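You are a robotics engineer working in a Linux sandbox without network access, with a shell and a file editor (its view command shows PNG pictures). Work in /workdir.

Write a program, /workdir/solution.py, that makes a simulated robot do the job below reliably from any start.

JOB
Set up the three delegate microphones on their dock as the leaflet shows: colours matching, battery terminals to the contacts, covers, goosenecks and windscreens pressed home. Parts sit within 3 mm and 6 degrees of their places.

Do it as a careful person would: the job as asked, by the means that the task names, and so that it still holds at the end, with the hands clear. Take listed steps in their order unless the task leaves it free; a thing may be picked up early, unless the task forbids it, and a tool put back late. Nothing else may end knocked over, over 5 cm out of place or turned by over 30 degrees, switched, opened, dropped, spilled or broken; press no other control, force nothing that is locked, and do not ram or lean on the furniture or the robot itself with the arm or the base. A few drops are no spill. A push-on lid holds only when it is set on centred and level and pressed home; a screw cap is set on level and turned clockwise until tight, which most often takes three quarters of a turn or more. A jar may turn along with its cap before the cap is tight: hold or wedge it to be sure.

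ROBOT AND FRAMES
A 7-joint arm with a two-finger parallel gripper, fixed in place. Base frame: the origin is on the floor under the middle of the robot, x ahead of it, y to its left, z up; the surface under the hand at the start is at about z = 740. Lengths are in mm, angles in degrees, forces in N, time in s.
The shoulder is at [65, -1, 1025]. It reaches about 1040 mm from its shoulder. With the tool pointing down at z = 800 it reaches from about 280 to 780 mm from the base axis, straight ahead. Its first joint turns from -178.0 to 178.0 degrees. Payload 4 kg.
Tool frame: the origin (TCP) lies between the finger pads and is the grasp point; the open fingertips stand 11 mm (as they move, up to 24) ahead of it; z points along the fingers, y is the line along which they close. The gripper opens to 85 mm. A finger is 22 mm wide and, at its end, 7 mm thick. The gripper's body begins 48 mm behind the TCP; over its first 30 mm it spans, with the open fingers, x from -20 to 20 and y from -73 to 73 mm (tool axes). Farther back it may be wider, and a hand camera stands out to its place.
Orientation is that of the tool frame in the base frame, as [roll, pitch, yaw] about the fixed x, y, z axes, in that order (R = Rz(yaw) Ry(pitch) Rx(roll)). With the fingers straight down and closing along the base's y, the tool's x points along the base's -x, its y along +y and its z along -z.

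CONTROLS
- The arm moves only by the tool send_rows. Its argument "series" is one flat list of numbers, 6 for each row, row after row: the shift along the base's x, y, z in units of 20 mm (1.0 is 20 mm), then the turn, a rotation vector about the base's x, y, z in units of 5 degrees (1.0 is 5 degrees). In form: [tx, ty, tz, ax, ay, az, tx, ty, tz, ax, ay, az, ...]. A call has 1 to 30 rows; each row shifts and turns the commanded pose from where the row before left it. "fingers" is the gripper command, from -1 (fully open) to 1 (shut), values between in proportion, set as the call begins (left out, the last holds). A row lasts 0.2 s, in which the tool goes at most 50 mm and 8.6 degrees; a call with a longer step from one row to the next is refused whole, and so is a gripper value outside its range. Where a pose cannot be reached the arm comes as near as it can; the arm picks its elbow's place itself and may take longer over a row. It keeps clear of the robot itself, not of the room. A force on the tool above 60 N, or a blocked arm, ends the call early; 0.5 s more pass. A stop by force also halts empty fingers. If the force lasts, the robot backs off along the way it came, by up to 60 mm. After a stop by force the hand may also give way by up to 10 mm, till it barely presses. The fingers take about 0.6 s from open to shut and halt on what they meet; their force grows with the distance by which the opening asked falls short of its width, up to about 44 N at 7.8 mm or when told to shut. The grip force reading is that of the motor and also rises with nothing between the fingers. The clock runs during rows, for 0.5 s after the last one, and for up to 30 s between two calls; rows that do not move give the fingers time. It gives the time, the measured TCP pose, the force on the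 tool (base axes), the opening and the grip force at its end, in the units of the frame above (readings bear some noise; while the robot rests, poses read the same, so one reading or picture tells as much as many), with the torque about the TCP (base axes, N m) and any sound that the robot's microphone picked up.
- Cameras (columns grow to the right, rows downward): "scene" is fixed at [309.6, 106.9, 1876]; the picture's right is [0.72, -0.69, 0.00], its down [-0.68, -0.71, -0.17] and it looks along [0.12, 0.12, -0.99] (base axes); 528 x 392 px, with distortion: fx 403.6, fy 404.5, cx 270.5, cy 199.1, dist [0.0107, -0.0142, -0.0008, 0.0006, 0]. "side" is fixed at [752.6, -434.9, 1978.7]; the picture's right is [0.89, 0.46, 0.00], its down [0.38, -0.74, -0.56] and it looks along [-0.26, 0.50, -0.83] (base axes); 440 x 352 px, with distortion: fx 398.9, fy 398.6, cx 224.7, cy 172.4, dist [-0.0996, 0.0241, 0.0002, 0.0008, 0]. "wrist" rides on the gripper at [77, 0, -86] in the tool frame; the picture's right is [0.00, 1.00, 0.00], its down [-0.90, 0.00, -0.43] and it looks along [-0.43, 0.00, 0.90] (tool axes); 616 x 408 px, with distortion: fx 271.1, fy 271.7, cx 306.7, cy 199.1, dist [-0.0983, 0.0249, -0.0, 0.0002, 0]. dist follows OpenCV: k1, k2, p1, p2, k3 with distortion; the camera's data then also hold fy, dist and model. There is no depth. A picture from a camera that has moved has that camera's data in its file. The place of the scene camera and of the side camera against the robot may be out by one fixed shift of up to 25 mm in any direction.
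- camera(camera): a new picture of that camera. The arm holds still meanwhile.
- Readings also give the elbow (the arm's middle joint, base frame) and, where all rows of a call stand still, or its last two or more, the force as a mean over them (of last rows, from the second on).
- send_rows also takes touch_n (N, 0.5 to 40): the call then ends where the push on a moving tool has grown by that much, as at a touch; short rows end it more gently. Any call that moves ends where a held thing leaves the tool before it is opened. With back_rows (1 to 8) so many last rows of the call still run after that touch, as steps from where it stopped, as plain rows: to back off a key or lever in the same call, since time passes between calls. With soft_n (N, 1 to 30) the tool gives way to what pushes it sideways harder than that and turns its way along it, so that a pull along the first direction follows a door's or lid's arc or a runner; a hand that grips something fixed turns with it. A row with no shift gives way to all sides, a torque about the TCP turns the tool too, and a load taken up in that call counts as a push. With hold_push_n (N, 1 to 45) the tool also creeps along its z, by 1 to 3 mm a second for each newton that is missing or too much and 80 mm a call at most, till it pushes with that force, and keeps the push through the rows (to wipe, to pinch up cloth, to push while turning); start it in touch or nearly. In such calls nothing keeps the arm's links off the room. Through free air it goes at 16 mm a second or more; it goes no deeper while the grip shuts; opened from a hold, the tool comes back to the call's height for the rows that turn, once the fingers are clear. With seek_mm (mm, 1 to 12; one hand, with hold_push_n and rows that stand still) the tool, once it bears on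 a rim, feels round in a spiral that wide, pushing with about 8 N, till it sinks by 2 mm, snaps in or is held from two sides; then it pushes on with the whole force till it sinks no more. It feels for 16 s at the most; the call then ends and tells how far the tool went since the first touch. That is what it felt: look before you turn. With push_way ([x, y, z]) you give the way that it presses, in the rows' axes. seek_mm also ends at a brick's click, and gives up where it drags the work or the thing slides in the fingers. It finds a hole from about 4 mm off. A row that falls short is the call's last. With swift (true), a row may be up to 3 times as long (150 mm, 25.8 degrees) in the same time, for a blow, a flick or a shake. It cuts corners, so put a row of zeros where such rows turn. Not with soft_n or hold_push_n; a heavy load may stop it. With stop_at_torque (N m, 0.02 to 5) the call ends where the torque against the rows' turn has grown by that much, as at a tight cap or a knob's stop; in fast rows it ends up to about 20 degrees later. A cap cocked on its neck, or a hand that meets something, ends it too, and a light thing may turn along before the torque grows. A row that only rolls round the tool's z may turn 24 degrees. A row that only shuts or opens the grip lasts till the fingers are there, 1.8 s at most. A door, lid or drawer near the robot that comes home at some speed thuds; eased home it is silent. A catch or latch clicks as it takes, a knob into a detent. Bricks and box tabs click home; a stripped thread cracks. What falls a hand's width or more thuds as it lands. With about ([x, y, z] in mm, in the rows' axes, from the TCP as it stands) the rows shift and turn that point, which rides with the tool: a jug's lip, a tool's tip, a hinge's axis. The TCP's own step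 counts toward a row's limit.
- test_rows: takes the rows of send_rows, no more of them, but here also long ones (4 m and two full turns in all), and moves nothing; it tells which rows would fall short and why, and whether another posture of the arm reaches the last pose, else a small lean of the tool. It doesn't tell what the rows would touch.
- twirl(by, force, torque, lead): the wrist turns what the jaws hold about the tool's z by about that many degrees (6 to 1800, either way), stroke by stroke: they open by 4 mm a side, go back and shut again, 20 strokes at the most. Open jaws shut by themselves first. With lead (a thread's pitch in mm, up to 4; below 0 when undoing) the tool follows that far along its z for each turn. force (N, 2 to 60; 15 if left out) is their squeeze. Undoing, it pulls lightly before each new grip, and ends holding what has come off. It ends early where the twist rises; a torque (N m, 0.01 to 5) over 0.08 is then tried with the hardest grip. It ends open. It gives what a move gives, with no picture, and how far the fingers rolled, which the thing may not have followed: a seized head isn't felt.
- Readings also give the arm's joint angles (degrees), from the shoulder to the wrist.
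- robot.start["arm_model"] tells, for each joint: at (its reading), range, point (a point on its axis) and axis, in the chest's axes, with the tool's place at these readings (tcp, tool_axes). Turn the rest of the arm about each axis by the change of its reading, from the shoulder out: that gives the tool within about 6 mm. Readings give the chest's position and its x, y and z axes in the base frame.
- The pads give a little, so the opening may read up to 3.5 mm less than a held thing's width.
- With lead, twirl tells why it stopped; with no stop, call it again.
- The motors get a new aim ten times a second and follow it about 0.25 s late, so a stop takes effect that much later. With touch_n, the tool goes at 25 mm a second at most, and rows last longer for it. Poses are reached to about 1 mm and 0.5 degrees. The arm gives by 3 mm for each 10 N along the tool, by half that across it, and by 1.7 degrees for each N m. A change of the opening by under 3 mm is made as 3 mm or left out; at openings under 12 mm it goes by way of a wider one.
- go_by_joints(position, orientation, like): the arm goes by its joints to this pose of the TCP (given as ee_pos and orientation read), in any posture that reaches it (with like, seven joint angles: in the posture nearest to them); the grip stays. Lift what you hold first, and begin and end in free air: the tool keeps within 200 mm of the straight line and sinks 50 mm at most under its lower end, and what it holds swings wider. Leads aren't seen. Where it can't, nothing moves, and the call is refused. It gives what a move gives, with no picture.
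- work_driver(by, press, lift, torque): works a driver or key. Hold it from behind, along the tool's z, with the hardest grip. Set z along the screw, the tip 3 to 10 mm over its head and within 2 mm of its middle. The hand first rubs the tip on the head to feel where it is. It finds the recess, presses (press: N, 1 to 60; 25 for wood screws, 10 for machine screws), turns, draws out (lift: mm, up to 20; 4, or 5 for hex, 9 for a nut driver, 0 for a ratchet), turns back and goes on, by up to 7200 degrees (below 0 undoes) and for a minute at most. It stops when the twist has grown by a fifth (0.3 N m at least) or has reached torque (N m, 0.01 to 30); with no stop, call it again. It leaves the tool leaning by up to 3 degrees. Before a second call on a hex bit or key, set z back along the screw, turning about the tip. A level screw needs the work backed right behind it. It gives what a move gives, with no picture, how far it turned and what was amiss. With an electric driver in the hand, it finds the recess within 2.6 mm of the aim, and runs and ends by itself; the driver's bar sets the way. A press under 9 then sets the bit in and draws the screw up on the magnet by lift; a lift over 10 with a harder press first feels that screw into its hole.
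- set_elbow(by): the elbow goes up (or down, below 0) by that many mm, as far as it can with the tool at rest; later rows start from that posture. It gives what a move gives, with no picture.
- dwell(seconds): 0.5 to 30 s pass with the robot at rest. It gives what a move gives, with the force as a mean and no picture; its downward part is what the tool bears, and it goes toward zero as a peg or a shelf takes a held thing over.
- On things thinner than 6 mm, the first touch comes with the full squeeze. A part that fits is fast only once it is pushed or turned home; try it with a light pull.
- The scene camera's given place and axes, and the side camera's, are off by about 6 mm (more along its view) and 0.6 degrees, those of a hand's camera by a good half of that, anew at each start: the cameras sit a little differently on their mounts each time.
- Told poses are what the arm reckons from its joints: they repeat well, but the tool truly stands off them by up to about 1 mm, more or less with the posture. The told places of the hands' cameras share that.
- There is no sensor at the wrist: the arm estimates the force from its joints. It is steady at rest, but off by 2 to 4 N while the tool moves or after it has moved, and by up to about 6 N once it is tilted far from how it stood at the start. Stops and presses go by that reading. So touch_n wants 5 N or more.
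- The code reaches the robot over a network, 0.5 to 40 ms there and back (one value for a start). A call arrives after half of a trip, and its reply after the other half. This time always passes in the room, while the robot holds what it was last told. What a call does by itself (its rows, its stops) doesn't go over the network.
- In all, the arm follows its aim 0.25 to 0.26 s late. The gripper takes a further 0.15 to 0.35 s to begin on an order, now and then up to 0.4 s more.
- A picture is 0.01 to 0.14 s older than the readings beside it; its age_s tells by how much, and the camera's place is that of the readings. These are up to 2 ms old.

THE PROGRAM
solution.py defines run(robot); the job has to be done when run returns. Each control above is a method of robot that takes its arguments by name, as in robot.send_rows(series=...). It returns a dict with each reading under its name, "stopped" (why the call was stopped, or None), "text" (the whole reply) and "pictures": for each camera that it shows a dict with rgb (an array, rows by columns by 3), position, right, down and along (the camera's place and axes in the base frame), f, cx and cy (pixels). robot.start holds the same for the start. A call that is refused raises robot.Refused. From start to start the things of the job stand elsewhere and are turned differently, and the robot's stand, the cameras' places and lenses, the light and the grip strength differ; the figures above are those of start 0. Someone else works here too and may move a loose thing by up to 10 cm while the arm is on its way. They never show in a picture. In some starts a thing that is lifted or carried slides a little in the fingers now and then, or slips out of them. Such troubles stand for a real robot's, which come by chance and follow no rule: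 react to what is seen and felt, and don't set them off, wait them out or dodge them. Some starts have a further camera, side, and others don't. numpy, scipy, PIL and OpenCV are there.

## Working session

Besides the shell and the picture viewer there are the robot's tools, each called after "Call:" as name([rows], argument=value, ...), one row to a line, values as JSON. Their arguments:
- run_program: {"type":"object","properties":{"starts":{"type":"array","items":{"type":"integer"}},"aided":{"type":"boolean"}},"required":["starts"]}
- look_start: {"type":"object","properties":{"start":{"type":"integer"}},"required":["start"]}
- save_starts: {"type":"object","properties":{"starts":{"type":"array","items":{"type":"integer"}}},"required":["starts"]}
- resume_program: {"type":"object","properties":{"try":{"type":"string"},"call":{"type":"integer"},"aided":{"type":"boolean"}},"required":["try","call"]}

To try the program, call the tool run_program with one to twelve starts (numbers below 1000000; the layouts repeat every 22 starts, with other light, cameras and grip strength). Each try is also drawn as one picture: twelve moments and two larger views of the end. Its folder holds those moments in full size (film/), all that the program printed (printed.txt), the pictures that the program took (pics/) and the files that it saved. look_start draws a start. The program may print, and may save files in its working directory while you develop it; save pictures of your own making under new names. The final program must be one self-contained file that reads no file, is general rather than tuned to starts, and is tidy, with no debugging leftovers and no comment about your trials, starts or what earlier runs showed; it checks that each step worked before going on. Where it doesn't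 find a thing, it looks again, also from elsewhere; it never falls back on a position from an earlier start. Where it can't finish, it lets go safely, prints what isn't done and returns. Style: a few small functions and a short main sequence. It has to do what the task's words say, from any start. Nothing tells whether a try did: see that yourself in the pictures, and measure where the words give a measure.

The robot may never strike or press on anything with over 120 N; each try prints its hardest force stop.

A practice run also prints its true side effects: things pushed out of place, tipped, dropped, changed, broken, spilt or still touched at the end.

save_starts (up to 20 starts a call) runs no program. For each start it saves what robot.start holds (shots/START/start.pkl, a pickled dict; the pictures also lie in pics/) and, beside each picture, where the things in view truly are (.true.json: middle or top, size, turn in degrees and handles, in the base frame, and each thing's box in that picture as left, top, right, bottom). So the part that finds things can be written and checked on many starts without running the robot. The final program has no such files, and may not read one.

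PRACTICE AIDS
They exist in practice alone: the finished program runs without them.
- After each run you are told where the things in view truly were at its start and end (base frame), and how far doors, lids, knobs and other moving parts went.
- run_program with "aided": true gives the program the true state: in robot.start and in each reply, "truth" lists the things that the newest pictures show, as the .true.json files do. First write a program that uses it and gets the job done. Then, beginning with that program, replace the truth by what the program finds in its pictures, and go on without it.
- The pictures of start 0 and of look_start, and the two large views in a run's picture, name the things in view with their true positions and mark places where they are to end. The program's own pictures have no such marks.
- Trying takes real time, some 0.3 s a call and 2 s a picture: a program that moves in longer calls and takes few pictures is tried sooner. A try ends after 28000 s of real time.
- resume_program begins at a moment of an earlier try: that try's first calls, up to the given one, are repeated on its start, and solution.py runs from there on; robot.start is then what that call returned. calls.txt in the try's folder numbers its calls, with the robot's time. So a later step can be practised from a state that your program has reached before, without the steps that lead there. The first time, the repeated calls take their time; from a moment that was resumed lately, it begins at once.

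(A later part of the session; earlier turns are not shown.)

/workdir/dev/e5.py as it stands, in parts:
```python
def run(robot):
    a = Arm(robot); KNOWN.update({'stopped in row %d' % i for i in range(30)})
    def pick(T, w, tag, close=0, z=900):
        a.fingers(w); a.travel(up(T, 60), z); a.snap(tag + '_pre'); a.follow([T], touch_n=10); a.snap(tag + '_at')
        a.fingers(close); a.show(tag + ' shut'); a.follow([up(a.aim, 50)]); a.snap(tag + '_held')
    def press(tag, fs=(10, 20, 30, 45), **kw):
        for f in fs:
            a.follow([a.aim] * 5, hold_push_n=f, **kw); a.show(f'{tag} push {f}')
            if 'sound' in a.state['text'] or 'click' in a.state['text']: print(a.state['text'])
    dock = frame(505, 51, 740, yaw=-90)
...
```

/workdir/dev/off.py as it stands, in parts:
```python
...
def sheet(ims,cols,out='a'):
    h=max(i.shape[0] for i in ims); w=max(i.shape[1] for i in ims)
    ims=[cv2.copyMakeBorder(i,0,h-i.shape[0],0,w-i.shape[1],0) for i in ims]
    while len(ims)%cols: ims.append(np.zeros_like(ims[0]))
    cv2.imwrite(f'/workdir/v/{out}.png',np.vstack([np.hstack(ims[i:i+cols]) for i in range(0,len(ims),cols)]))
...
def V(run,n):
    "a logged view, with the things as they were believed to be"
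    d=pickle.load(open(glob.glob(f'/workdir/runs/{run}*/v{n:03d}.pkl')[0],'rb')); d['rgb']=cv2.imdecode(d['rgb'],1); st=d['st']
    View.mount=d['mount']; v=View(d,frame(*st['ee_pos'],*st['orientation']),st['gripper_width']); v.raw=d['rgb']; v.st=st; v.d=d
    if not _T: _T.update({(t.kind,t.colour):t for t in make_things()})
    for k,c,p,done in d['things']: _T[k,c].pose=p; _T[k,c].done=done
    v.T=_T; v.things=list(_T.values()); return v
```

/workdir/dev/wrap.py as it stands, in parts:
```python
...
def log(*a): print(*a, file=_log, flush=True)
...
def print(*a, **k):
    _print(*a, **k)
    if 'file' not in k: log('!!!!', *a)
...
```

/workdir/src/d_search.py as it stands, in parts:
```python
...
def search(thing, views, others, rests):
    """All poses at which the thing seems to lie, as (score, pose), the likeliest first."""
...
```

Call:
run_program(starts=[22,23,25,26,27,28,29,30,31,32,33,34], aided=true)

```text
start 22: the program ran to its end; ended at 716 s after 445 calls; force stops 0; side effects: none; picture: runs/013_start22/film.png
truly, at the start (base frame, mm): charging dock middle [497.0, 249.0, 751.0], turned -45.0 degrees; delegate unit middle [372.0, 449.0, 758.0], turned -47.0 degrees; block battery middle [466.0, 31.0, 749.0], turned -166.0 degrees; name plate middle [748.0, 15.0, 778.0], turned -45.0 degrees; delegate unit middle [261.0, 666.0, 758.0], turned -169.0 degrees; block battery middle [301.0, 228.0, 749.0], turned -62.0 degrees; name plate middle [652.0, 112.0, 778.0], turned -45.0 degrees; delegate unit middle [217.0, 475.0, 758.0], turned -29.0 degrees; block battery middle [345.0, 161.0, 749.0], turned 125.0 degrees; name plate middle [700.0, 63.0, 778.0], turned -45.0 degrees; battery cover middle [26.0, 444.0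, 747.0], turned 54.0 degrees; gooseneck middle [745.0, 108.0, 837.0], turned 45.0 degrees; foam windscreen middle [633.0, 26.0, 753.0], turned -74.0 degrees; battery cover middle [222.0, 289.0, 747.0], turned 155.0 degrees; gooseneck middle [793.0, 60.0, 837.0], turned 45.0 degrees; foam windscreen middle [659.0, -65.0, 753.0], turned -119.0 degrees
truly, at the end (base frame, mm): charging dock middle [497.0, 249.0, 751.0], turned -45.0 degrees; delegate unit middle [434.0, 321.0, 772.0], turned -45.0 degrees; block battery middle [568.0, 187.0, 776.0], turned -46.0 degrees; name plate middle [391.0, 278.0, 798.0], turned -45.0 degrees; delegate unit middle [501.0, 253.0, 772.0], turned -45.0 degrees; block battery middle [435.0, 323.0, 776.0], turned -45.0 degrees; name plate middle [460.0, 211.0, 798.0], turned -45.0 degrees; delegate unit middle [567.0, 186.0, 772.0], turned -46.0 degrees; block battery middle [501.0, 253.0, 776.0], turned -45.0 degrees; name plate middle [524.0, 144.0, 798.0], turned -46.0 degrees; battery cover middle [435.0, 322.0, 793.0], turned -45.0 degrees; gooseneck middle [471.0, 357.0, 857.0], turned 88.0 degrees; foam windscreen middle [471.0, 357.0, 934.0], turned 148.0 degrees; battery cover middle [502.0, 254.0, 793.0], turned 135.0 degrees; gooseneck middle [537.0, 290.0, 857.0], turned 65.0 degrees; foam windscreen middle [537.0, 290.0, 934.0], turned -120.0 degrees
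windscreen (green) it slipped out of the fingers
windscreen (blue) it slipped out of the fingers
All three microphones are set up.

start 23: the program ran to its end; ended at 713 s after 442 calls; force stops 0; side effects: none; picture: runs/013_start23/film.png
truly, at the start (base frame, mm): charging dock middle [518.0, 275.0, 751.0], turned -49.0 degrees; delegate unit middle [407.0, 482.0, 758.0], turned -46.0 degrees; block battery middle [530.0, -37.0, 749.0], turned 10.0 degrees; name plate middle [757.0, 15.0, 778.0], turned -52.0 degrees; delegate unit middle [238.0, 664.0, 758.0], turned -127.0 degrees; block battery middle [306.0, 280.0, 749.0], turned 68.0 degrees; name plate middle [672.0, 122.0, 778.0], turned -52.0 degrees; delegate unit middle [320.0, 518.0, 758.0], turned -42.0 degrees; block battery middle [509.0, 482.0, 749.0], turned 134.0 degrees; name plate middle [714.0, 69.0, 778.0], turned -52.0 degrees; battery cover middle [205.0, 553.0, 747.0], turned -1.0 degrees; gooseneck middle [764.0, 108.0, 837.0], turned 38.0 degrees; foam windscreen middle [596.0, 73.0, 753.0], turned -151.0 degrees; battery cover middle [194.0, 288.0, 747.0], turned 130.0 degrees; gooseneck middle [806.0, 55.0, 837.0], turned 38.0 degrees; foam windscreen middle [432.0, 146.0, 753.0], turned 74.0 degrees
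truly, at the end (base frame, mm): charging dock middle [518.0, 275.0, 751.0], turned -49.0 degrees; delegate unit middle [461.0, 350.0, 772.0], turned -49.0 degrees; block battery middle [463.0, 353.0, 776.0], turned -49.0 degrees; name plate middle [415.0, 312.0, 798.0], turned -50.0 degrees; delegate unit middle [522.0, 279.0, 772.0], turned -49.0 degrees; block battery middle [523.0, 279.0, 776.0], turned -50.0 degrees; name plate middle [475.0, 239.0, 798.0], turned -49.0 degrees; delegate unit middle [584.0, 206.0, 772.0], turned -50.0 degrees; block battery middle [584.0, 207.0, 776.0], turned -50.0 degrees; name plate middle [537.0, 168.0, 798.0], turned -49.0 degrees; battery cover middle [463.0, 351.0, 793.0], turned -49.0 degrees; gooseneck middle [501.0, 384.0, 857.0], turned 82.0 degrees; foam windscreen middle [501.0, 384.0, 934.0], turned 162.0 degrees; battery cover middle [524.0, 280.0, 793.0], turned 131.0 degrees; gooseneck middle [562.0, 313.0, 857.0], turned 63.0 degrees; foam windscreen middle [562.0, 313.0, 934.0], turned -127.0 degrees
windscreen (green) it slipped out of the fingers
windscreen (blue) it slipped out of the fingers
All three microphones are set up.

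start 25: the program ran to its end; ended at 729 s after 433 calls; force stops 0; side effects: none; picture: runs/013_start25/film.png
truly, at the start (base frame, mm): charging dock middle [461.0, -88.0, 751.0], turned -79.0 degrees; delegate unit middle [534.0, 124.0, 758.0], turned -85.0 degrees; block battery middle [306.0, -26.0, 749.0], turned 149.0 degrees; name plate middle [573.0, -494.0, 778.0], turned -68.0 degrees; delegate unit middle [598.0, 393.0, 758.0], turned -63.0 degrees; block battery middle [618.0, -23.0, 749.0], turned -49.0 degrees; name plate middle [522.0, -368.0, 778.0], turned -68.0 degrees; delegate unit middle [602.0, 236.0, 758.0], turned -65.0 degrees; block battery middle [306.0, 179.0, 749.0], turned 133.0 degrees; name plate middle [547.0, -431.0, 778.0], turned -68.0 degrees; battery cover middle [442.0, 352.0, 747.0], turned 2.0 degrees; gooseneck middle [606.0, -407.0, 837.0], turned 22.0 degrees; foam windscreen middle [329.0, -324.0, 753.0], turned 142.0 degrees; battery cover middle [340.0, 342.0, 747.0], turned -104.0 degrees; gooseneck middle [632.0, -470.0, 837.0], turned 22.0 degrees; foam windscreen middle [417.0, -326.0, 753.0], turned 164.0 degrees
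truly, at the end (base frame, mm): charging dock middle [461.0, -88.0, 751.0], turned -79.0 degrees; delegate unit middle [449.0, 6.0, 772.0], turned -79.0 degrees; block battery middle [468.0, -86.0, 776.0], turned -78.0 degrees; name plate middle [389.0, -4.0, 798.0], turned -80.0 degrees; delegate unit middle [465.0, -87.0, 772.0], turned -79.0 degrees; block battery middle [450.0, 7.0, 776.0], turned -79.0 degrees; name plate middle [407.0, -100.0, 798.0], turned -79.0 degrees; delegate unit middle [482.0, -181.0, 772.0], turned -80.0 degrees; block battery middle [485.0, -181.0, 776.0], turned -80.0 degrees; name plate middle [421.0, -192.0, 798.0], turned -80.0 degrees; battery cover middle [451.0, 7.0, 793.0], turned -79.0 degrees; gooseneck middle [500.0, 16.0, 857.0], turned 68.0 degrees; foam windscreen middle [500.0, 16.0, 934.0], turned 129.0 degrees; battery cover middle [467.0, -86.0, 793.0], turned -79.0 degrees; gooseneck middle [631.0, -470.0, 837.0], turned 28.0 degrees; foam windscreen middle [417.0, -326.0, 753.0], turned 164.0 degrees
battery (blue): it slipped out of the fingers
gooseneck (green): it slipped out of the fingers
FAILED gooseneck (green) nowhere
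windscreen (red) it slipped out of the fingers
windscreen (blue) it slipped out of the fingers
Not done: gooseneck (green), windscreen (green)

start 26: the program ran to its end; ended at 724 s after 430 calls; force stops 0; side effects: none; picture: runs/013_start26/film.png
truly, at the start (base frame, mm): charging dock middle [515.0, -111.0, 751.0], turned -84.0 degrees; delegate unit middle [479.0, 121.0, 758.0], turned -98.0 degrees; block battery middle [333.0, -213.0, 749.0], turned 67.0 degrees; name plate middle [528.0, -480.0, 778.0], turned -109.0 degrees; delegate unit middle [702.0, 245.0, 758.0], turned -81.0 degrees; block battery middle [335.0, -90.0, 749.0], turned 173.0 degrees; name plate middle [573.0, -352.0, 778.0], turned -109.0 degrees; delegate unit middle [513.0, 246.0, 758.0], turned -76.0 degrees; block battery middle [377.0, -359.0, 749.0], turned -72.0 degrees; name plate middle [550.0, -416.0, 778.0], turned -109.0 degrees; battery cover middle [357.0, 290.0, 747.0], turned 57.0 degrees; gooseneck middle [610.0, -437.0, 837.0], turned -19.0 degrees; foam windscreen middle [317.0, -317.0, 753.0], turned -172.0 degrees; battery cover middle [349.0, 168.0, 747.0], turned 89.0 degrees; gooseneck middle [587.0, -501.0, 837.0], turned -19.0 degrees; foam windscreen middle [270.0, -120.0, 753.0], turned 121.0 degrees
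truly, at the end (base frame, mm): charging dock middle [515.0, -111.0, 751.0], turned -84.0 degrees; delegate unit middle [510.0, -16.0, 772.0], turned -83.0 degrees; block battery middle [531.0, -205.0, 776.0], turned -85.0 degrees; name plate middle [450.0, -23.0, 798.0], turned -83.0 degrees; delegate unit middle [520.0, -111.0, 772.0], turned -84.0 degrees; block battery middle [522.0, -111.0, 776.0], turned -83.0 degrees; name plate middle [461.0, -117.0, 798.0], turned -84.0 degrees; delegate unit middle [529.0, -205.0, 772.0], turned -84.0 degrees; block battery middle [512.0, -16.0, 776.0], turned -83.0 degrees; name plate middle [469.0, -211.0, 798.0], turned -84.0 degrees; battery cover middle [512.0, -16.0, 793.0], turned 97.0 degrees; gooseneck middle [562.0, -10.0, 857.0], turned 28.0 degrees; foam windscreen middle [562.0, -10.0, 934.0], turned 122.0 degrees; battery cover middle [522.0, -110.0, 793.0], turned 96.0 degrees; gooseneck middle [572.0, -105.0, 857.0], turned 18.0 degrees; foam windscreen middle [572.0, -105.0, 934.0], turned -124.0 degrees
windscreen (green) it slipped out of the fingers
windscreen (blue) it slipped out of the fingers
All three microphones are set up.

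start 27: the program ran to its end; ended at 807 s after 508 calls; force stops 0; side effects: none; picture: runs/013_start27/film.png
truly, at the start (base frame, mm): charging dock middle [398.0, 367.0, 751.0], turned 41.0 degrees; delegate unit middle [331.0, 566.0, 758.0], turned -51.0 degrees; block battery middle [353.0, 145.0, 749.0], turned -115.0 degrees; name plate middle [613.0, 125.0, 778.0], turned -28.0 degrees; delegate unit middle [108.0, 753.0, 758.0], turned -163.0 degrees; block battery middle [191.0, 402.0, 749.0], turned -147.0 degrees; name plate middle [493.0, 189.0, 778.0], turned -28.0 degrees; delegate unit middle [228.0, 645.0, 758.0], turned -59.0 degrees; block battery middle [242.0, 246.0, 749.0], turned -162.0 degrees; name plate middle [553.0, 157.0, 778.0], turned -28.0 degrees; battery cover middle [2.0, 489.0, 747.0], turned 135.0 degrees; gooseneck middle [583.0, 213.0, 837.0], turned 62.0 degrees; foam windscreen middle [480.0, 79.0, 753.0], turned -59.0 degrees; battery cover middle [101.0, 397.0, 747.0], turned -158.0 degrees; gooseneck middle [643.0, 181.0, 837.0], turned 62.0 degrees; foam windscreen middle [517.0, 21.0, 753.0], turned 139.0 degrees
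truly, at the end (base frame, mm): charging dock middle [398.0, 367.0, 751.0], turned 41.0 degrees; delegate unit middle [323.0, 309.0, 772.0], turned 41.0 degrees; block battery middle [323.0, 311.0, 776.0], turned 41.0 degrees; name plate middle [362.0, 264.0, 798.0], turned 42.0 degrees; delegate unit middle [395.0, 372.0, 772.0], turned 41.0 degrees; block battery middle [464.0, 436.0, 776.0], turned 41.0 degrees; name plate middle [434.0, 326.0, 798.0], turned 41.0 degrees; delegate unit middle [467.0, 434.0, 772.0], turned 41.0 degrees; block battery middle [393.0, 374.0, 776.0], turned 39.0 degrees; name plate middle [507.0, 387.0, 798.0], turned 41.0 degrees; battery cover middle [322.0, 311.0, 793.0], turned -138.0 degrees; gooseneck middle [289.0, 348.0, 857.0], turned 115.0 degrees; foam windscreen middle [363.0, 344.0, 776.0], turned 41.0 degrees; battery cover middle [393.0, 374.0, 793.0], turned -139.0 degrees; gooseneck middle [361.0, 412.0, 857.0], turned 95.0 degrees; foam windscreen middle [361.0, 412.0, 934.0], turned -45.0 degrees
windscreen (green) it slipped out of the fingers
All three microphones are set up.

start 28: the program ran to its end; ended at 361 s after 212 calls; force stops 0; side effects: none; picture: runs/013_start28/film.png
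truly, at the start (base frame, mm): charging dock middle [470.0, 330.0, 751.0], turned -49.0 degrees; delegate unit middle [300.0, 522.0, 758.0], turned -59.0 degrees; block battery middle [420.0, 140.0, 749.0], turned 105.0 degrees; name plate middle [761.0, 58.0, 778.0], turned -42.0 degrees; delegate unit middle [75.0, 513.0, 758.0], turned -1.0 degrees; block battery middle [566.0, 145.0, 749.0], turned -149.0 degrees; name plate middle [660.0, 149.0, 778.0], turned -42.0 degrees; delegate unit middle [172.0, 636.0, 758.0], turned -92.0 degrees; block battery middle [663.0, 340.0, 749.0], turned 137.0 degrees; name plate middle [710.0, 104.0, 778.0], turned -42.0 degrees; battery cover middle [451.0, 600.0, 747.0], turned 80.0 degrees; gooseneck middle [752.0, 151.0, 837.0], turned 48.0 degrees; foam windscreen middle [576.0, 33.0, 753.0], turned -86.0 degrees; battery cover middle [166.0, 429.0, 747.0], turned -69.0 degrees; gooseneck middle [803.0, 105.0, 837.0], turned 48.0 degrees; foam windscreen middle [360.0, 181.0, 753.0], turned -163.0 degrees
truly, at the end (base frame, mm): charging dock middle [469.0, 330.0, 751.0], turned -49.0 degrees; delegate unit middle [407.0, 402.0, 777.0], turned -50.0 degrees; block battery middle [420.0, 140.0, 749.0], turned 105.0 degrees; name plate middle [761.0, 58.0, 778.0], turned -42.0 degrees; delegate unit middle [474.0, 334.0, 772.0], turned -49.0 degrees; block battery middle [537.0, 264.0, 776.0], turned -48.0 degrees; name plate middle [660.0, 149.0, 778.0], turned -42.0 degrees; delegate unit middle [536.0, 263.0, 772.0], turned -49.0 degrees; block battery middle [475.0, 334.0, 776.0], turned -49.0 degrees; name plate middle [710.0, 104.0, 778.0], turned -42.0 degrees; battery cover middle [451.0, 600.0, 747.0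], turned 80.0 degrees; gooseneck middle [752.0, 151.0, 837.0], turned 48.0 degrees; foam windscreen middle [576.0, 33.0, 753.0], turned -86.0 degrees; battery cover middle [475.0, 335.0, 793.0], turned -49.0 degrees; gooseneck middle [803.0, 105.0, 837.0], turned 48.0 degrees; foam windscreen middle [360.0, 181.0, 753.0], turned -163.0 degrees
unit (red): it does not go in
FAILED unit (red) it does not go in
gooseneck (green): nowhere
Traceback (most recent call last):
  File "solution.py", line 1063, in install
    move = take(arm, part, things)
  File "solution.py", line 976, in take
    relocate(arm, part, things)
    ~~~~~~~~^^^^^^^^^^^^^^^^^^^
  File "solution.py", line 1169, in relocate
    if not spot(part, views, things): raise Trouble('nowhere')
                                      ^^^^^^^^^^^^^^^^^^^^^^^^
<run_path>.Trouble: nowhere

During handling of the above exception, another exception occurred:

Traceback (most recent call last):
  File "solution.py", line 1156, in run
    try: _run(Spy(robot))
         ~~~~^^^^^^^^^^^^
  File "solution.py", line 1098, in run
    install(arm, part, things)
    ~~~~~~~^^^^^^^^^^^^^^^^^^^
  File "solution.py", line 1162, in install
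    try: _install(arm, part, things)
         ~~~~~~~~^^^^^^^^^^^^^^^^^^^
  File "solution.py", line 1131, in g
    r = f(*a, **k)
  File "solution.py", line 1080, in install
    relocate(arm, part, things)
    ~~~~~~~~^^^^^^^^^^^^^^^^^^^
  File "solution.py", line 1166, in relocate
    last, part.pose = part.centre, None
                      ^^^^^^^^^^^
  File "solution.py", line 216, in centre
    return apply(self.pose, self.shape.centre)
  File "solution.py", line 39, in apply
    return np.asarray(points, float) @ pose[:3, :3].T + pose[:3, 3]
                                       ~~~~^^^^^^^^
TypeError: 'NoneType' object is not subscriptable

start 29: the program ran to its end; ended at 898 s after 556 calls; force stops 0; side effects: none; picture: runs/013_start29/film.png
truly, at the start (base frame, mm): charging dock middle [540.0, -203.0, 751.0], turned -100.0 degrees; delegate unit middle [525.0, 11.0, 758.0], turned -96.0 degrees; block battery middle [336.0, -429.0, 749.0], turned 78.0 degrees; name plate middle [466.0, -568.0, 778.0], turned -91.0 degrees; delegate unit middle [694.0, 173.0, 758.0], turned -116.0 degrees; block battery middle [368.0, -276.0, 749.0], turned 2.0 degrees; name plate middle [469.0, -432.0, 778.0], turned -91.0 degrees; delegate unit middle [528.0, 115.0, 758.0], turned -95.0 degrees; block battery middle [295.0, -370.0, 749.0], turned 79.0 degrees; name plate middle [468.0, -500.0, 778.0], turned -91.0 degrees; battery cover middle [288.0, 96.0, 747.0], turned -73.0 degrees; gooseneck middle [531.0, -502.0, 837.0], turned -1.0 degrees; foam windscreen middle [323.0, -525.0, 753.0], turned 97.0 degrees; battery cover middle [344.0, 242.0, 747.0], turned -70.0 degrees; gooseneck middle [529.0, -570.0, 837.0], turned -1.0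 degrees; foam windscreen middle [320.0, -613.0, 753.0], turned -58.0 degrees
truly, at the end (base frame, mm): charging dock middle [540.0, -203.0, 751.0], turned -100.0 degrees; delegate unit middle [560.0, -110.0, 772.0], turned -99.0 degrees; block battery middle [530.0, -296.0, 776.0], turned -100.0 degrees; name plate middle [502.0, -100.0, 798.0], turned -99.0 degrees; delegate unit middle [546.0, -204.0, 772.0], turned -100.0 degrees; block battery middle [490.0, -197.0, 799.0], turned -42.0 degrees; name plate middle [458.0, -346.0, 769.0], turned 152.0 degrees; delegate unit middle [528.0, -296.0, 772.0], turned -100.0 degrees; block battery middle [547.0, -204.0, 776.0], turned -100.0 degrees; name plate middle [469.0, -285.0, 798.0], turned -100.0 degrees; battery cover middle [562.0, -111.0, 793.0], turned -99.0 degrees; gooseneck middle [612.0, -119.0, 857.0], turned 49.0 degrees; foam windscreen middle [612.0, -119.0, 934.0], turned 79.0 degrees; battery cover middle [548.0, -204.0, 793.0], turned -100.0 degrees; gooseneck middle [597.0, -213.0, 857.0], turned 29.0 degrees; foam windscreen middle [597.0, -213.0, 934.0], turned -100.0 degrees
battery (red): it slipped out of the fingers
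FAILED battery (red) nowhere
battery (blue): it slipped out of the fingers
cover (blue): it does not go in
FAILED cover (blue) it does not go in
windscreen (green): it slipped out of the fingers
windscreen (green) it slipped out of the fingers
windscreen (blue): it slipped out of the fingers
windscreen (blue) it slipped out of the fingers
plate (green): it slipped out of the fingers
FAILED plate (green) nowhere
Not done: battery (red), cover (blue), plate (green)

start 30: the program ran to its end; ended at 754 s after 441 calls; force stops 0; side effects: none; picture: runs/013_start30/film.png
truly, at the start (base frame, mm): charging dock middle [519.0, 283.0, 751.0], turned -39.0 degrees; delegate unit middle [424.0, 496.0, 758.0], turned -46.0 degrees; block battery middle [478.0, 82.0, 749.0], turned 173.0 degrees; name plate middle [725.0, -23.0, 778.0], turned -59.0 degrees; delegate unit middle [199.0, 600.0, 758.0], turned -85.0 degrees; block battery middle [236.0, 363.0, 749.0], turned 163.0 degrees; name plate middle [655.0, 93.0, 778.0], turned -59.0 degrees; delegate unit middle [299.0, 491.0, 758.0], turned 137.0 degrees; block battery middle [546.0, 43.0, 749.0], turned -118.0 degrees; name plate middle [690.0, 35.0, 778.0], turned -59.0 degrees; battery cover middle [160.0, 426.0, 747.0], turned 151.0 degrees; gooseneck middle [744.0, 68.0, 837.0], turned 31.0 degrees; foam windscreen middle [677.0, -151.0, 753.0], turned -74.0 degrees; battery cover middle [157.0, 302.0, 747.0], turned -39.0 degrees; gooseneck middle [779.0, 9.0, 837.0], turned 31.0 degrees; foam windscreen middle [782.0, 175.0, 753.0], turned -110.0 degrees
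truly, at the end (base frame, mm): charging dock middle [519.0, 283.0, 751.0], turned -39.0 degrees; delegate unit middle [449.0, 347.0, 772.0], turned -39.0 degrees; block battery middle [523.0, 289.0, 776.0], turned -38.0 degrees; name plate middle [411.0, 300.0, 798.0], turned -39.0 degrees; delegate unit middle [522.0, 288.0, 772.0], turned -39.0 degrees; block battery middle [598.0, 230.0, 776.0], turned -39.0 degrees; name plate middle [485.0, 242.0, 798.0], turned -38.0 degrees; delegate unit middle [597.0, 228.0, 772.0], turned -39.0 degrees; block battery middle [451.0, 348.0, 776.0], turned -39.0 degrees; name plate middle [558.0, 180.0, 798.0], turned -39.0 degrees; battery cover middle [450.0, 348.0, 793.0], turned 141.0 degrees; gooseneck middle [482.0, 387.0, 857.0], turned 71.0 degrees; foam windscreen middle [482.0, 387.0, 934.0], turned 167.0 degrees; battery cover middle [524.0, 289.0, 793.0], turned -38.0 degrees; gooseneck middle [555.0, 328.0, 857.0], turned 82.0 degrees; foam windscreen middle [555.0, 328.0, 934.0], turned -99.0 degrees
windscreen (green) it slipped out of the fingers
All three microphones are set up.

start 31: the program ran to its end; ended at 808 s after 482 calls; force stops 0; side effects: none; picture: runs/013_start31/film.png
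truly, at the start (base frame, mm): charging dock middle [528.0, 276.0, 751.0], turned -49.0 degrees; delegate unit middle [390.0, 425.0, 758.0], turned 131.0 degrees; block battery middle [592.0, 44.0, 749.0], turned -174.0 degrees; name plate middle [739.0, -5.0, 778.0], turned -50.0 degrees; delegate unit middle [113.0, 603.0, 758.0], turned -164.0 degrees; block battery middle [384.0, 208.0, 749.0], turned -97.0 degrees; name plate middle [653.0, 100.0, 778.0], turned -50.0 degrees; delegate unit middle [401.0, 626.0, 758.0], turned -33.0 degrees; block battery middle [192.0, 355.0, 749.0], turned 108.0 degrees; name plate middle [696.0, 47.0, 778.0], turned -50.0 degrees; battery cover middle [310.0, 269.0, 747.0], turned -54.0 degrees; gooseneck middle [745.0, 88.0, 837.0], turned 40.0 degrees; foam windscreen middle [479.0, 36.0, 753.0], turned -6.0 degrees; battery cover middle [206.0, 255.0, 747.0], turned 32.0 degrees; gooseneck middle [788.0, 35.0, 837.0], turned 40.0 degrees; foam windscreen middle [946.0, 168.0, 753.0], turned -75.0 degrees
truly, at the end (base frame, mm): charging dock middle [528.0, 276.0, 751.0], turned -49.0 degrees; delegate unit middle [471.0, 351.0, 772.0], turned -49.0 degrees; block battery middle [596.0, 208.0, 776.0], turned -50.0 degrees; name plate middle [426.0, 312.0, 798.0], turned -49.0 degrees; delegate unit middle [531.0, 279.0, 772.0], turned -49.0 degrees; block battery middle [474.0, 352.0, 776.0], turned -50.0 degrees; name plate middle [484.0, 240.0, 798.0], turned -49.0 degrees; delegate unit middle [595.0, 208.0, 772.0], turned -49.0 degrees; block battery middle [532.0, 279.0, 776.0], turned -49.0 degrees; name plate middle [549.0, 168.0, 798.0], turned -49.0 degrees; battery cover middle [473.0, 353.0, 793.0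], turned -49.0 degrees; gooseneck middle [511.0, 385.0, 857.0], turned 82.0 degrees; foam windscreen middle [511.0, 385.0, 935.0], turned 170.0 degrees; battery cover middle [532.0, 280.0, 793.0], turned -49.0 degrees; gooseneck middle [570.0, 313.0, 857.0], turned 63.0 degrees; foam windscreen middle [570.0, 318.0, 950.0], turned -79.0 degrees
windscreen (red) it slipped out of the fingers
windscreen (green) it slipped out of the fingers
windscreen (blue) it slipped out of the fingers
All three microphones are set up.

start 32: the program ran to its end; ended at 389 s after 202 calls; force stops 0; side effects: none; picture: runs/013_start32/film.png
truly, at the start (base frame, mm): charging dock middle [543.0, -147.0, 751.0], turned 92.0 degrees; delegate unit middle [586.0, 83.0, 758.0], turned -103.0 degrees; block battery middle [368.0, -509.0, 749.0], turned -106.0 degrees; name plate middle [477.0, -505.0, 778.0], turned -93.0 degrees; delegate unit middle [720.0, 301.0, 758.0], turned -105.0 degrees; block battery middle [384.0, -434.0, 749.0], turned -55.0 degrees; name plate middle [485.0, -370.0, 778.0], turned -93.0 degrees; delegate unit middle [546.0, 243.0, 758.0], turned -118.0 degrees; block battery middle [382.0, -299.0, 749.0], turned 78.0 degrees; name plate middle [481.0, -437.0, 778.0], turned -93.0 degrees; battery cover middle [416.0, 198.0, 747.0], turned -153.0 degrees; gooseneck middle [543.0, -441.0, 837.0], turned -3.0 degrees; foam windscreen middle [633.0, -444.0, 753.0], turned 2.0 degrees; battery cover middle [314.0, 155.0, 747.0], turned -137.0 degrees; gooseneck middle [539.0, -509.0, 837.0], turned -3.0 degrees; foam windscreen middle [352.0, -204.0, 753.0], turned 13.0 degrees
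truly, at the end (base frame, mm): charging dock middle [543.0, -147.0, 751.0], turned 93.0 degrees; delegate unit middle [543.0, -7.0, 781.0], turned -124.0 degrees; block battery middle [368.0, -509.0, 749.0], turned -106.0 degrees; name plate middle [477.0, -505.0, 778.0], turned -93.0 degrees; delegate unit middle [539.0, -147.0, 772.0], turned 92.0 degrees; block battery middle [384.0, -434.0, 749.0], turned -55.0 degrees; name plate middle [599.0, -146.0, 798.0], turned 92.0 degrees; delegate unit middle [531.0, -76.0, 798.0], turned 81.0 degrees; block battery middle [537.0, -146.0, 776.0], turned 92.0 degrees; name plate middle [481.0, -437.0, 778.0], turned -93.0 degrees; battery cover middle [416.0, 198.0, 747.0], turned -153.0 degrees; gooseneck middle [543.0, -441.0, 837.0], turned -3.0 degrees; foam windscreen middle [633.0, -444.0, 753.0], turned 2.0 degrees; battery cover middle [537.0, -147.0, 793.0], turned -88.0 degrees; gooseneck middle [487.0, -148.0, 857.0], turned 21.0 degrees; foam windscreen middle [487.0, -148.0, 934.0], turned -126.0 degrees
unit (red): it slipped out of the fingers
FAILED unit (red) nowhere
unit (green): it slipped out of the fingers
unit (blue): a place is out of reach
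FAILED unit (blue) a place is out of reach
windscreen (green) it slipped out of the fingers
Not done: unit (red), unit (blue), battery (red), battery (blue), cover (red), cover (blue), gooseneck (red), gooseneck (blue), windscreen (red), windscreen (blue), plate (red), plate (blue)

start 33: the program ran to its end; ended at 722 s after 438 calls; force stops 0; side effects: none; picture: runs/013_start33/film.png
truly, at the start (base frame, mm): charging dock middle [446.0, -67.0, 751.0], turned -87.0 degrees; delegate unit middle [520.0, 133.0, 758.0], turned -95.0 degrees; block battery middle [588.0, -49.0, 749.0], turned -18.0 degrees; name plate middle [393.0, -414.0, 778.0], turned -114.0 degrees; delegate unit middle [522.0, 431.0, 758.0], turned -59.0 degrees; block battery middle [594.0, 25.0, 749.0], turned 78.0 degrees; name plate middle [448.0, -290.0, 778.0], turned -114.0 degrees; delegate unit middle [583.0, 274.0, 758.0], turned -71.0 degrees; block battery middle [296.0, -217.0, 749.0], turned -177.0 degrees; name plate middle [420.0, -352.0, 778.0], turned -114.0 degrees; battery cover middle [332.0, 273.0, 747.0], turned 179.0 degrees; gooseneck middle [478.0, -378.0, 837.0], turned -24.0 degrees; foam windscreen middle [280.0, -307.0, 753.0], turned -92.0 degrees; battery cover middle [321.0, 393.0, 747.0], turned 10.0 degrees; gooseneck middle [450.0, -440.0, 837.0], turned -24.0 degrees; foam windscreen middle [311.0, -56.0, 753.0], turned 53.0 degrees
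truly, at the end (base frame, mm): charging dock middle [446.0, -67.0, 751.0], turned -87.0 degrees; delegate unit middle [448.0, 27.0, 772.0], turned -87.0 degrees; block battery middle [451.0, 27.0, 776.0], turned -87.0 degrees; name plate middle [388.0, 25.0, 798.0], turned -87.0 degrees; delegate unit middle [452.0, -68.0, 772.0], turned -87.0 degrees; block battery middle [457.0, -163.0, 776.0], turned -87.0 degrees; name plate middle [392.0, -70.0, 798.0], turned -87.0 degrees; delegate unit middle [454.0, -163.0, 772.0], turned -87.0 degrees; block battery middle [453.0, -68.0, 776.0], turned -88.0 degrees; name plate middle [394.0, -165.0, 798.0], turned -87.0 degrees; battery cover middle [450.0, 27.0, 793.0], turned 93.0 degrees; gooseneck middle [500.0, 30.0, 857.0], turned 6.0 degrees; foam windscreen middle [500.0, 30.0, 934.0], turned 101.0 degrees; battery cover middle [454.0, -68.0, 793.0], turned -87.0 degrees; gooseneck middle [504.0, -66.0, 857.0], turned -19.0 degrees; foam windscreen middle [504.0, -66.0, 934.0], turned -142.0 degrees
windscreen (green) it slipped out of the fingers
All three microphones are set up.

start 34: the program ran to its end; ended at 769 s after 459 calls; force stops 0; side effects: none; picture: runs/013_start34/film.png
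truly, at the start (base frame, mm): charging dock middle [423.0, 239.0, 751.0], turned -94.0 degrees; delegate unit middle [580.0, 261.0, 758.0], turned 11.0 degrees; block battery middle [273.0, -121.0, 749.0], turned -100.0 degrees; name plate middle [439.0, -108.0, 778.0], turned -98.0 degrees; delegate unit middle [580.0, 596.0, 758.0], turned 158.0 degrees; block battery middle [269.0, 88.0, 749.0], turned 58.0 degrees; name plate middle [459.0, 26.0, 778.0], turned -98.0 degrees; delegate unit middle [416.0, 497.0, 758.0], turned 84.0 degrees; block battery middle [248.0, 362.0, 749.0], turned -146.0 degrees; name plate middle [449.0, -41.0, 778.0], turned -98.0 degrees; battery cover middle [252.0, 692.0, 747.0], turned -121.0 degrees; gooseneck middle [511.0, -50.0, 837.0], turned -8.0 degrees; foam windscreen middle [689.0, -187.0, 753.0], turned -77.0 degrees; battery cover middle [242.0, 444.0, 747.0], turned -33.0 degrees; gooseneck middle [502.0, -117.0, 837.0], turned -8.0 degrees; foam windscreen middle [330.0, -100.0, 753.0], turned 88.0 degrees
truly, at the end (base frame, mm): charging dock middle [423.0, 239.0, 751.0], turned -94.0 degrees; delegate unit middle [435.0, 334.0, 772.0], turned -94.0 degrees; block battery middle [424.0, 143.0, 776.0], turned -95.0 degrees; name plate middle [375.0, 338.0, 798.0], turned -94.0 degrees; delegate unit middle [429.0, 239.0, 772.0], turned -94.0 degrees; block battery middle [437.0, 333.0, 776.0], turned -94.0 degrees; name plate middle [370.0, 243.0, 798.0], turned -94.0 degrees; delegate unit middle [422.0, 143.0, 772.0], turned -94.0 degrees; block battery middle [430.0, 238.0, 776.0], turned -93.0 degrees; name plate middle [362.0, 148.0, 798.0], turned -94.0 degrees; battery cover middle [437.0, 334.0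, 793.0], turned 86.0 degrees; gooseneck middle [487.0, 330.0, 857.0], turned 14.0 degrees; foam windscreen middle [487.0, 330.0, 934.0], turned 155.0 degrees; battery cover middle [431.0, 239.0, 793.0], turned -94.0 degrees; gooseneck middle [481.0, 236.0, 857.0], turned 12.0 degrees; foam windscreen middle [481.0, 236.0, 934.0], turned 166.0 degrees
windscreen (green) it slipped out of the fingers
All three microphones are set up.
```

```bash
cd /workdir; cat > dev/lg.py <<'E'
# lg.py run 'section regex' [max lines]: compact log of one part
import sys,re,glob
f=glob.glob(f'/workdir/runs/{sys.argv[1]}*/log.txt')[0]; on=False; out=[]
for l in open(f):
    if l.startswith('====='): on=bool(re.search(sys.argv[2],l))
    if not on: continue
    l=re.sub(r' t[\d.]+ p',' p',l.rstrip()); l=re.sub(r' q\[[^\]]*\]','',l) if '-q' not in sys.argv else l
    l=l.replace('send ','').replace(' {}','').replace(', ',',').replace('np.float64','').replace("'fingers': ",'f').replace("'touch_n': ",'T').replace('stopped in row','STOP').replace('the held thing left the tool','LEFT').replace('the force on the tool changed by as much as touch_n','touch')
    l=re.sub(r'(\.\d\d)\d+',r'\1',l); l=re.sub(r'; the comm.*?(thud|snap|$)',r' \1',l); l=re.sub(r'(-?\d+)\.0\b',r'\1',l).replace('-0,','0,').replace('-0]','0]')
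    if '-s' in sys.argv and re.match(r'\s+#\d+ (n|set_)',l) and not re.search('STOP|thud|snap|{',l): continue
    out.append(l.strip()[:170])
a,b=[int(x) for x in (next((x for x in sys.argv[3:] if ':' in x),'0:999')).split(':')]
print('\n'.join(out[a:b]))
E
python - <<'E'
import re,glob
for f in sorted(glob.glob('/workdir/runs/013*/log.txt')):
    t=open(f).read(); line=f.split('/')[-2][-2:]
    for sec in t.split('=====')[1:]:
        if not sec.startswith(' windscreen'): continue
        ls=sec.split('\n'); col=ls[0].split()[1][1]
        shut=[re.search(r'w([\d.]+/[\d.]+)',l).group(1) for l in ls if re.search(r"'fingers': 0\.(447|494|552)",l)]
        pl=[l for l in ls if l.startswith('PLAN')][-1]; tool=eval(pl.split('->')[1]); 
        br=[i for i,l in enumerate(ls) if 'BROUGHT' in l]
        if not br: continue
        z0=eval(re.search(r'p(\[.*?\])',ls[br[-1]-1] if ' p[' in ls[br[-1]-1] else [l for l in ls[:br[-1]] if ' p[' in l][-1]).group(1))[2]
        ev=[]
        for l in ls[br[-1]:]:
            if 'touch_n' in l and 'w0.0' not in l: ev.append('%.0f'%(z0-3-eval(re.search(r'p(\[.*?\])',l).group(1))[2])+('L' if 'left' in l else '')+('T' if 'touch_n' in l.split('stopped')[-1] and 'stopped' in l else ''))
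        pr=[l for l in ls if 'PRESSED' in l]
        line+=f' | {col} {shut} pitch {tool[4]:.0f} depth {ev} {pr[-1].split()[-1] if pr else ""}'
    print(line.replace("'",''))
E
```

```text
22 | r [24.1/0.9] pitch 90 depth [8, 16] True | g [22.0/1.3] pitch 90 depth [7, 9L] True | b [19.6/2.7] pitch 70 depth [6L] False
23 | r [24.0/0.9] pitch 90 depth [8, 16] True | g [21.9/1.8] pitch 90 depth [7, 11L] True | b [19.5/3.4] pitch 90 depth [4, 8L] True
25 | r [23.6/0.9] pitch 90 depth [4L] True | b [18.8/3.1] pitch 90 depth [4L] False
26 | r [23.7/0.8] pitch 90 depth [9, 16] True | g [22.1/1.0] pitch 80 depth [7L] True | b [19.5/3.1] pitch 90 depth [4, 9L] True
27 | r [22.6/3.3] pitch 90 depth [8, 16] False | g [21.5/2.0] pitch 90 depth [7L] True | b [20.0/3.2] pitch 90 depth [5, 12] False
28
29 | r [23.8/0.9] pitch 90 depth [8, 16] True | g [21.4/1.2, 21.4/1.7] pitch 90 depth [6L] True | b [16.4/29.1, 18.7/2.4] pitch 90 depth [5L] False
30 | r [23.9/1.2] pitch 90 depth [8, 15] True | g [22.0/2.1] pitch 70 depth [6, 12L] True | b [19.5/3.6] pitch 90 depth [1, 4] True
31 | r [22.3/1.2] pitch 90 depth [5L] False | g [20.9/1.9] pitch 90 depth [6L] False | b [19.6/3.1] pitch 90 depth [4, 9L] True
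32 | g [22.0/1.4] pitch 90 depth [5L] True
33 | r [23.9/1.1] pitch 90 depth [8, 17] True | g [22.1/1.7] pitch 80 depth [4L] True | b [20.0/2.5] pitch 90 depth [7, 14] True
34 | r [24.1/0.9] pitch 90 depth [9, 16] True | g [22.1/1.7] pitch 80 depth [6L] True | b [20.1/2.5] pitch 90 depth [6, 14] True
```

```bash
cd /workdir; python dev/lg.py 013_start27 'windscreen .red' -s; echo; python dev/lg.py 013_start31 'windscreen .green' -s 14:50
```

```text
===== windscreen (red) call 316 cpu 78
PLAN windscreen (red) cost 6.5 direct axis 1 open 46 tool [481.1,78.9,766.6,-180,0,-164.5] -> [275.9,352.7,935,23.3,89.8,4.9]
#317 n1 d[0,0,0] {f-0.08} p[433.5,473.8,1000.6][179.8,0.4,21.5] F[1.8,2.4,-1.2] w45.5/0
#320 set_ n0 d[0,0,0] {'by': 200} p[481.5,79.7,832.8][179.8,0,-164.7] F[0.1,0.4,-0.3] w45.5/0.2
#321 LOOK v62
FIT windscreen (red) sup 1.00 moved [-1.3,-0.2,0.1,0,0,0.2] to [462,73.7,753.2,-9.6,90,6.1]
AGREE 1.27
FIT windscreen (red) sup 0.68 moved [-7.4,-1.9,0,0,0,-0.1] to [491.5,81.9,753.1,-1.5,90,-166.1]
AGREE 0.73
#323 n13 d[-0.1,-0.2,-64.9] {T10} p[479.2,78.5,766.2][-179.8,-0.1,-164.1] F[1.3,1.7,0] w45.5/0.2
#324 n1 d[0,0,0] {f0.44} p[480.2,78.7,767][-179.8,-0.1,-164.1] F[0.7,2.3,0.2] w22.6/3.3 STOP 1: LEFT
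#329 LOOK v63
FIT windscreen (red) sup 0.34 moved [0.5,0.3,-0.8,0.1,0.3,0] to [289.8,349.1,962,0.2,0.2,-18.5]
FIT gooseneck (red) sup 0.79 moved [0,-0.3,-1.5,0.2,0,0] to [289.2,348.2,774.1,0,-0.3,41.6]
#331 LOOK v64
FIT windscreen (red) sup 0.32 moved [0.4,0.7,-0.3,0.1,0.1,0] to [288.6,347.6,944.1,0.2,0.3,-18.6]
FIT gooseneck (red) sup 0.69 moved [-0.1,-0.7,-0.3,0.3,0.1,0] to [289.1,347.5,773.8,0.3,-0.4,41.6]
BROUGHT miss [-0.54,0.3,-0.67,0.06,-0.25,0.19]
#337 n8 d[0,0,-11] {T8} p[276.6,349.1,950.7][43.9,89.5,25.6] F[5.7,-0.7,0.4] w21.8/1.8
FELT windscreen (red) False off seat [1,-0.3,17]
#338 LOOK v65
FIT windscreen (red) sup 0.16 moved [-0.2,-0.2,0.5,0,0,0] to [289.8,345.9,932.3,0.4,0,-18.3]
FIT gooseneck (red) sup 0.96 moved [-0.1,-0.2,0.2,-0.7,0.1,0] to [289.1,347.4,774,-0.1,0.1,41.6]
#339 n6 d[0,0,-8] {T8} p[276.2,349.4,942.8][47,89.4,28.8] F[6.8,0,1.4] w21.8/2.5
FELT windscreen (red) False off seat [0.3,-1.5,9.5]
#340 LOOK v66
FIT windscreen (red) sup 0.18 moved [-0.1,-0.1,0.4,0,0,0] to [289.4,346.2,924.9,0.5,0,-18.2]
FIT gooseneck (red) sup 0.99 moved [0.1,-0.1,0.1,0,0,0] to [289.1,347.3,774.1,-0.1,0.1,41.6]
#341 n1 d[0,0,0] {f0.15} p[276.3,349.4,941.7][46.3,89.4,28.1] F[6.2,-0.5,-2.2] w35.9/0.1  thud
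#343 LOOK v67
#344 n1 d[0,0,0] {f1} p[257.1,355.5,986.6][54.7,89.4,36.5] F[6.3,-1.7,-2.9] w0/24.9
#346 LOOK v68
#347 n23 d[0,0,-33] {T8} p[289.1,345.9,973.4][-179.9,0.1,116.9] F[3.5,-0.1,0.4] w0/24.9
PRESSED False
#364 LOOK v69

#364 n1 d[0,0,0] {f-0.08} p[200.1,464.9,828.2][-179.7,-45.2,-30.1] F[-0.9,-1.6,-1.2] w46.8/0
#366 LOOK v68
FIT windscreen (green) sup 1.00 moved [-1.7,1.4,-0.2,0,0,0.1] to [232.6,467.4,752.8,179.8,90,59.8]
AGREE 1.27
FIT windscreen (green) sup 0.59 moved [1.3,7,0,0,0,-0.5] to [217.1,441,753,-5.8,90,53.7]
AGREE 0.66
#368 n13 d[0.1,0,-64.8] {T10} p[223.1,451.3,765.7][179.6,0.2,60.4] F[0.3,0.2,1.7] w46.8/0.1
#369 n1 d[0,0,0] {f0.49} p[223.1,451.3,765.9][179.6,0.2,60.4] F[0.2,0.2,2.4] w20.9/1.9
#373 LOOK v69
FIT windscreen (green) sup 0.16 moved [0,0,0.4,-0.1,0,0] to [572.1,313,960,0,0.3,70.9]
FIT gooseneck (green) sup 0.60 moved [0.1,0.1,0.5,-0.3,-0.1,0] to [571.9,313.9,775.1,-0.4,0,31.3]
#375 LOOK v70
FIT windscreen (green) sup 0.13 moved [0.3,-0.1,0.1,0,0,0] to [572,314.8,944.6,0,0.3,71.3]
FIT gooseneck (green) sup 0.55 moved [0,0.2,0,-0.3,0.1,0] to [572,314,775.1,-0.6,0.3,31.3]
BROUGHT miss [-0.17,0.08,-0.08,-0.4,-0.06,-0.11]
#377 n8 d[0,0,-11] {T8} p[567.8,304,952][-37.4,90,34] F[0.4,-1.7,1.3] w20.9/2 STOP 8: LEFT
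!!!! windscreen (green) it slipped out of the fingers
#378 LOOK v71
#379 n1 d[0,0,0] {f0.15} p[567.6,304,951.6][-43.7,90,27.7] F[-0.1,-1.5,0.1] w35.6/0
#381 LOOK v72
#382 n1 d[0,0,0] {f1} p[561.1,284.9,996.9][110.9,90,-177.7] F[0.4,-1.3,-2.5] w0/31.1
#385 LOOK v73
#386 n23 d[0,0,-33] {T8} p[572.5,317,991.9][-179.8,0.4,-58.2] F[1,-0.3,0.5] w0/31.2 STOP 17: the force on the tool changed by as much as was asked
PRESSED False
#403 LOOK v74
```

```bash
cd /workdir; for a in "22 blue" "25 blue" "27 blue" "29 blue" "31 red" "31 green"; do set -- $a; echo "--$a"; python dev/lg.py 013_start$1 "windscreen .$2" | grep -A22 'f1}' | egrep -v "LOOK|f1" | sed -E 's/ d\[[^]]*\]//; s/p\[[-0-9.]+,[-0-9.]+,([0-9.]+)\]\[[^]]*\]/z\1/; s/ w[0-9./]+//; s/^#[0-9]+ n[0-9]+//' | tr '\n' ';' | cut -c1-520; echo; done; python - <<'E'
import sys; sys.argv=['x']
exec(open('/workdir/dev/off.py').read())
ims=[]
for run,ns in(('013_start27',(62,63,65,66)),('013_start31',(69,71,72,73,74))):
    for n in ns:
        v=V(run,n); im=cv2.resize(v.raw[90:330,207:407,::-1],None,fx=1.5,fy=1.5,interpolation=cv2.INTER_CUBIC); cv2.putText(im,str(n),(4,14),0,.5,(0,255,255),1); ims.append(im)
sheet(ims,5)
E
```

```text
--22 blue
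 z1001.5 F[-0.9,-2,-2.5]; z1006.7 F[0.6,-0.6,-1.7]; {T8} z991.5 F[0.1,-1.1,1.4] STOP 16: the force on the tool changed by as much as was asked; z991.4 F[-0.3,-0.7,3.8]; z991.3 F[-0.7,-0.1,5.4]; z991.1 F[-1.3,0,8.1]; z991 F[-1.6,0.1,10.5]; z990.9 F[-1.9,0.5,11.7]; z990.7 F[-2.4,1,14.1]; z990.5 F[-2.7,1.3,16.9]; z990.4 F[-2.9,1.4,17.9]; z990.2 F[-3.9,1.8,20.9]; z990.2 F[-4.1,1.9,22.2]; z989.9 F[-4.1,2.1,24.8]; z989.9 F[-4.9,2.6,27.3]; z989.7 F[-5,3,29.7]; z989.6 F[-4.8,3.1,31.2]; z990.9 F[-0.4,1.3,3.8];PRESSED False;

--25 blue
 z1005.6 F[1.2,3,-0.9]; z1006.1 F[1.9,2.5,0.3]; {T8} z991.4 F[2,1.6,1.4] STOP 15: the force on the tool changed by as much as was asked; z991.4 F[2.1,1.6,3.9]; z991.3 F[0.8,1.1,7.4]; z991.2 F[0.6,0.3,8.5]; z991.2 F[0.7,0.6,11.8]; z991.2 F[0.3,1.7,15.3]; z991.1 F[0.6,2,18.3]; z991 F[1.9,2.3,19.7]; z990.9 F[1.8,2.1,23]; z990.9 F[1.7,2.5,25.9]; z990.8 F[2.2,3,28.9]; z990.5 F[2.1,3.5,29.8]; z990.2 F[3.5,3.9,30]; z989.6 F[4.2,5.3,31.8]; z989.4 F[4.2,6.6,35]; z990.2 F[4.4,3.2,2.2];PRESSED False; z1039 F[1.5,0.9,-0.8];

--27 blue
 z1004.9 F[-0.1,-0.5,-1.1]; {T8} z991.4 F[1.1,1.9,-0.1] STOP 16: the force on the tool changed by as much as was asked; z991.1 F[0.7,1.4,1]; z991 F[0.8,1.4,2.8]; z990.9 F[0.3,0.8,5.4]; z990.7 F[0.5,0.8,8]; z990.7 F[0.9,1.6,9.2]; z990.6 F[1.2,1.8,11.9]; z990.6 F[1.1,1.4,14.2]; z990.5 F[0.7,1.1,16.7]; z990.4 F[0.5,1,18]; z990.2 F[0.9,1,20.3]; z990.1 F[0.5,1.5,22.5]; z990.1 F[0.3,1.2,25.1]; z990 F[0.2,1.1,26.3]; z990.1 F[0.4,1.1,28.5]; z990.3 F[1.6,1.9,1.9];PRESSED False; z1038.4 F[1.2,0.6,-0.5];

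--29 blue
 z1006.3 F[-1.1,1.7,0.9]; {T8} z991.3 F[-0.5,0.7,1.3] STOP 17: the force on the tool changed by as much as was asked; z991.6 F[-0.6,1.2,2.7]; z991.4 F[-0.4,1.5,5.7]; z991 F[-0.7,1.6,6.7]; z990.9 F[-0.5,1.9,9.4]; z990.8 F[-0.4,1.9,11.9]; z990.8 F[0.4,2.3,14.6]; z990.8 F[-0.6,2.6,15.6]; z990.6 F[0.4,2.7,18]; z990.5 F[0.3,4,20.8]; z990.1 F[0.9,4.6,22]; z989.9 F[1.1,5.5,24.6]; z989.6 F[1.5,5.8,26.1]; z989.5 F[2.2,6.2,28.9]; z989.4 F[2.6,6.5,30.4]; z991.1 F[0.2,1.5,4.7];PRESSED False; z1037.4 F[0.2,-0.5,-0.9];

--31 red
 z1007 F[-0.7,-1.4,-0.3]; {T8} z991.8 F[-0.3,0.2,1.4] STOP 16: the force on the tool changed by as much as was asked; z991.7 F[-0.2,0.1,3.5]; z991.5 F[0,0.7,4.9]; z991.3 F[0.2,1,7.5]; z991 F[-0.8,1.1,10]; z990.9 F[-1,1,11.3]; z990.7 F[-1.5,0.7,13.9]; z990.5 F[-2.5,0.8,15]; z990.1 F[-2.8,0.3,17.5]; z989.6 F[-3.2,0.3,19.2]; z989.1 F[-3.1,0,22.1]; z988.4 F[-3.5,0.7,23.5]; z987.4 F[-4,0.6,25.1]; z986.2 F[-4.2,0.7,26.1]; z985 F[-5,0.7,25.9]; z984.8 F[-1.3,0,2.8];PRESSED False; z1034.5 F[-0.7,0.3,-1.7];

--31 green
 z1004.7 F[-0.5,0.2,-0.9]; z1006.6 F[-0.5,-0.3,0]; {T8} z991.9 F[1,-0.3,0.5] STOP 17: the force on the tool changed by as much as was asked; z992 F[0.4,0,3.1]; z991.6 F[0.1,-0.8,5.8]; z991.4 F[0.4,-0.5,8.2]; z991.2 F[0.3,-0.4,8.7]; z991 F[1,0.1,11.4]; z990.9 F[1.6,-0.2,12.8]; z990.8 F[1.7,-0.3,15.1]; z990.7 F[2,0.3,17.6]; z990.6 F[1.7,-0.1,19.9]; z990.5 F[0.8,0.4,21.2]; z990.4 F[0.9,1.5,23.3]; z990.4 F[0.2,1.1,25.5]; z990.4 F[-0.1,0.8,26.9]; z990.3 F[0,2,30.6]; z991.4 F[1.1,2,2.8];PRESSED False; z1038.7 F[-0.6,-0.6
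```

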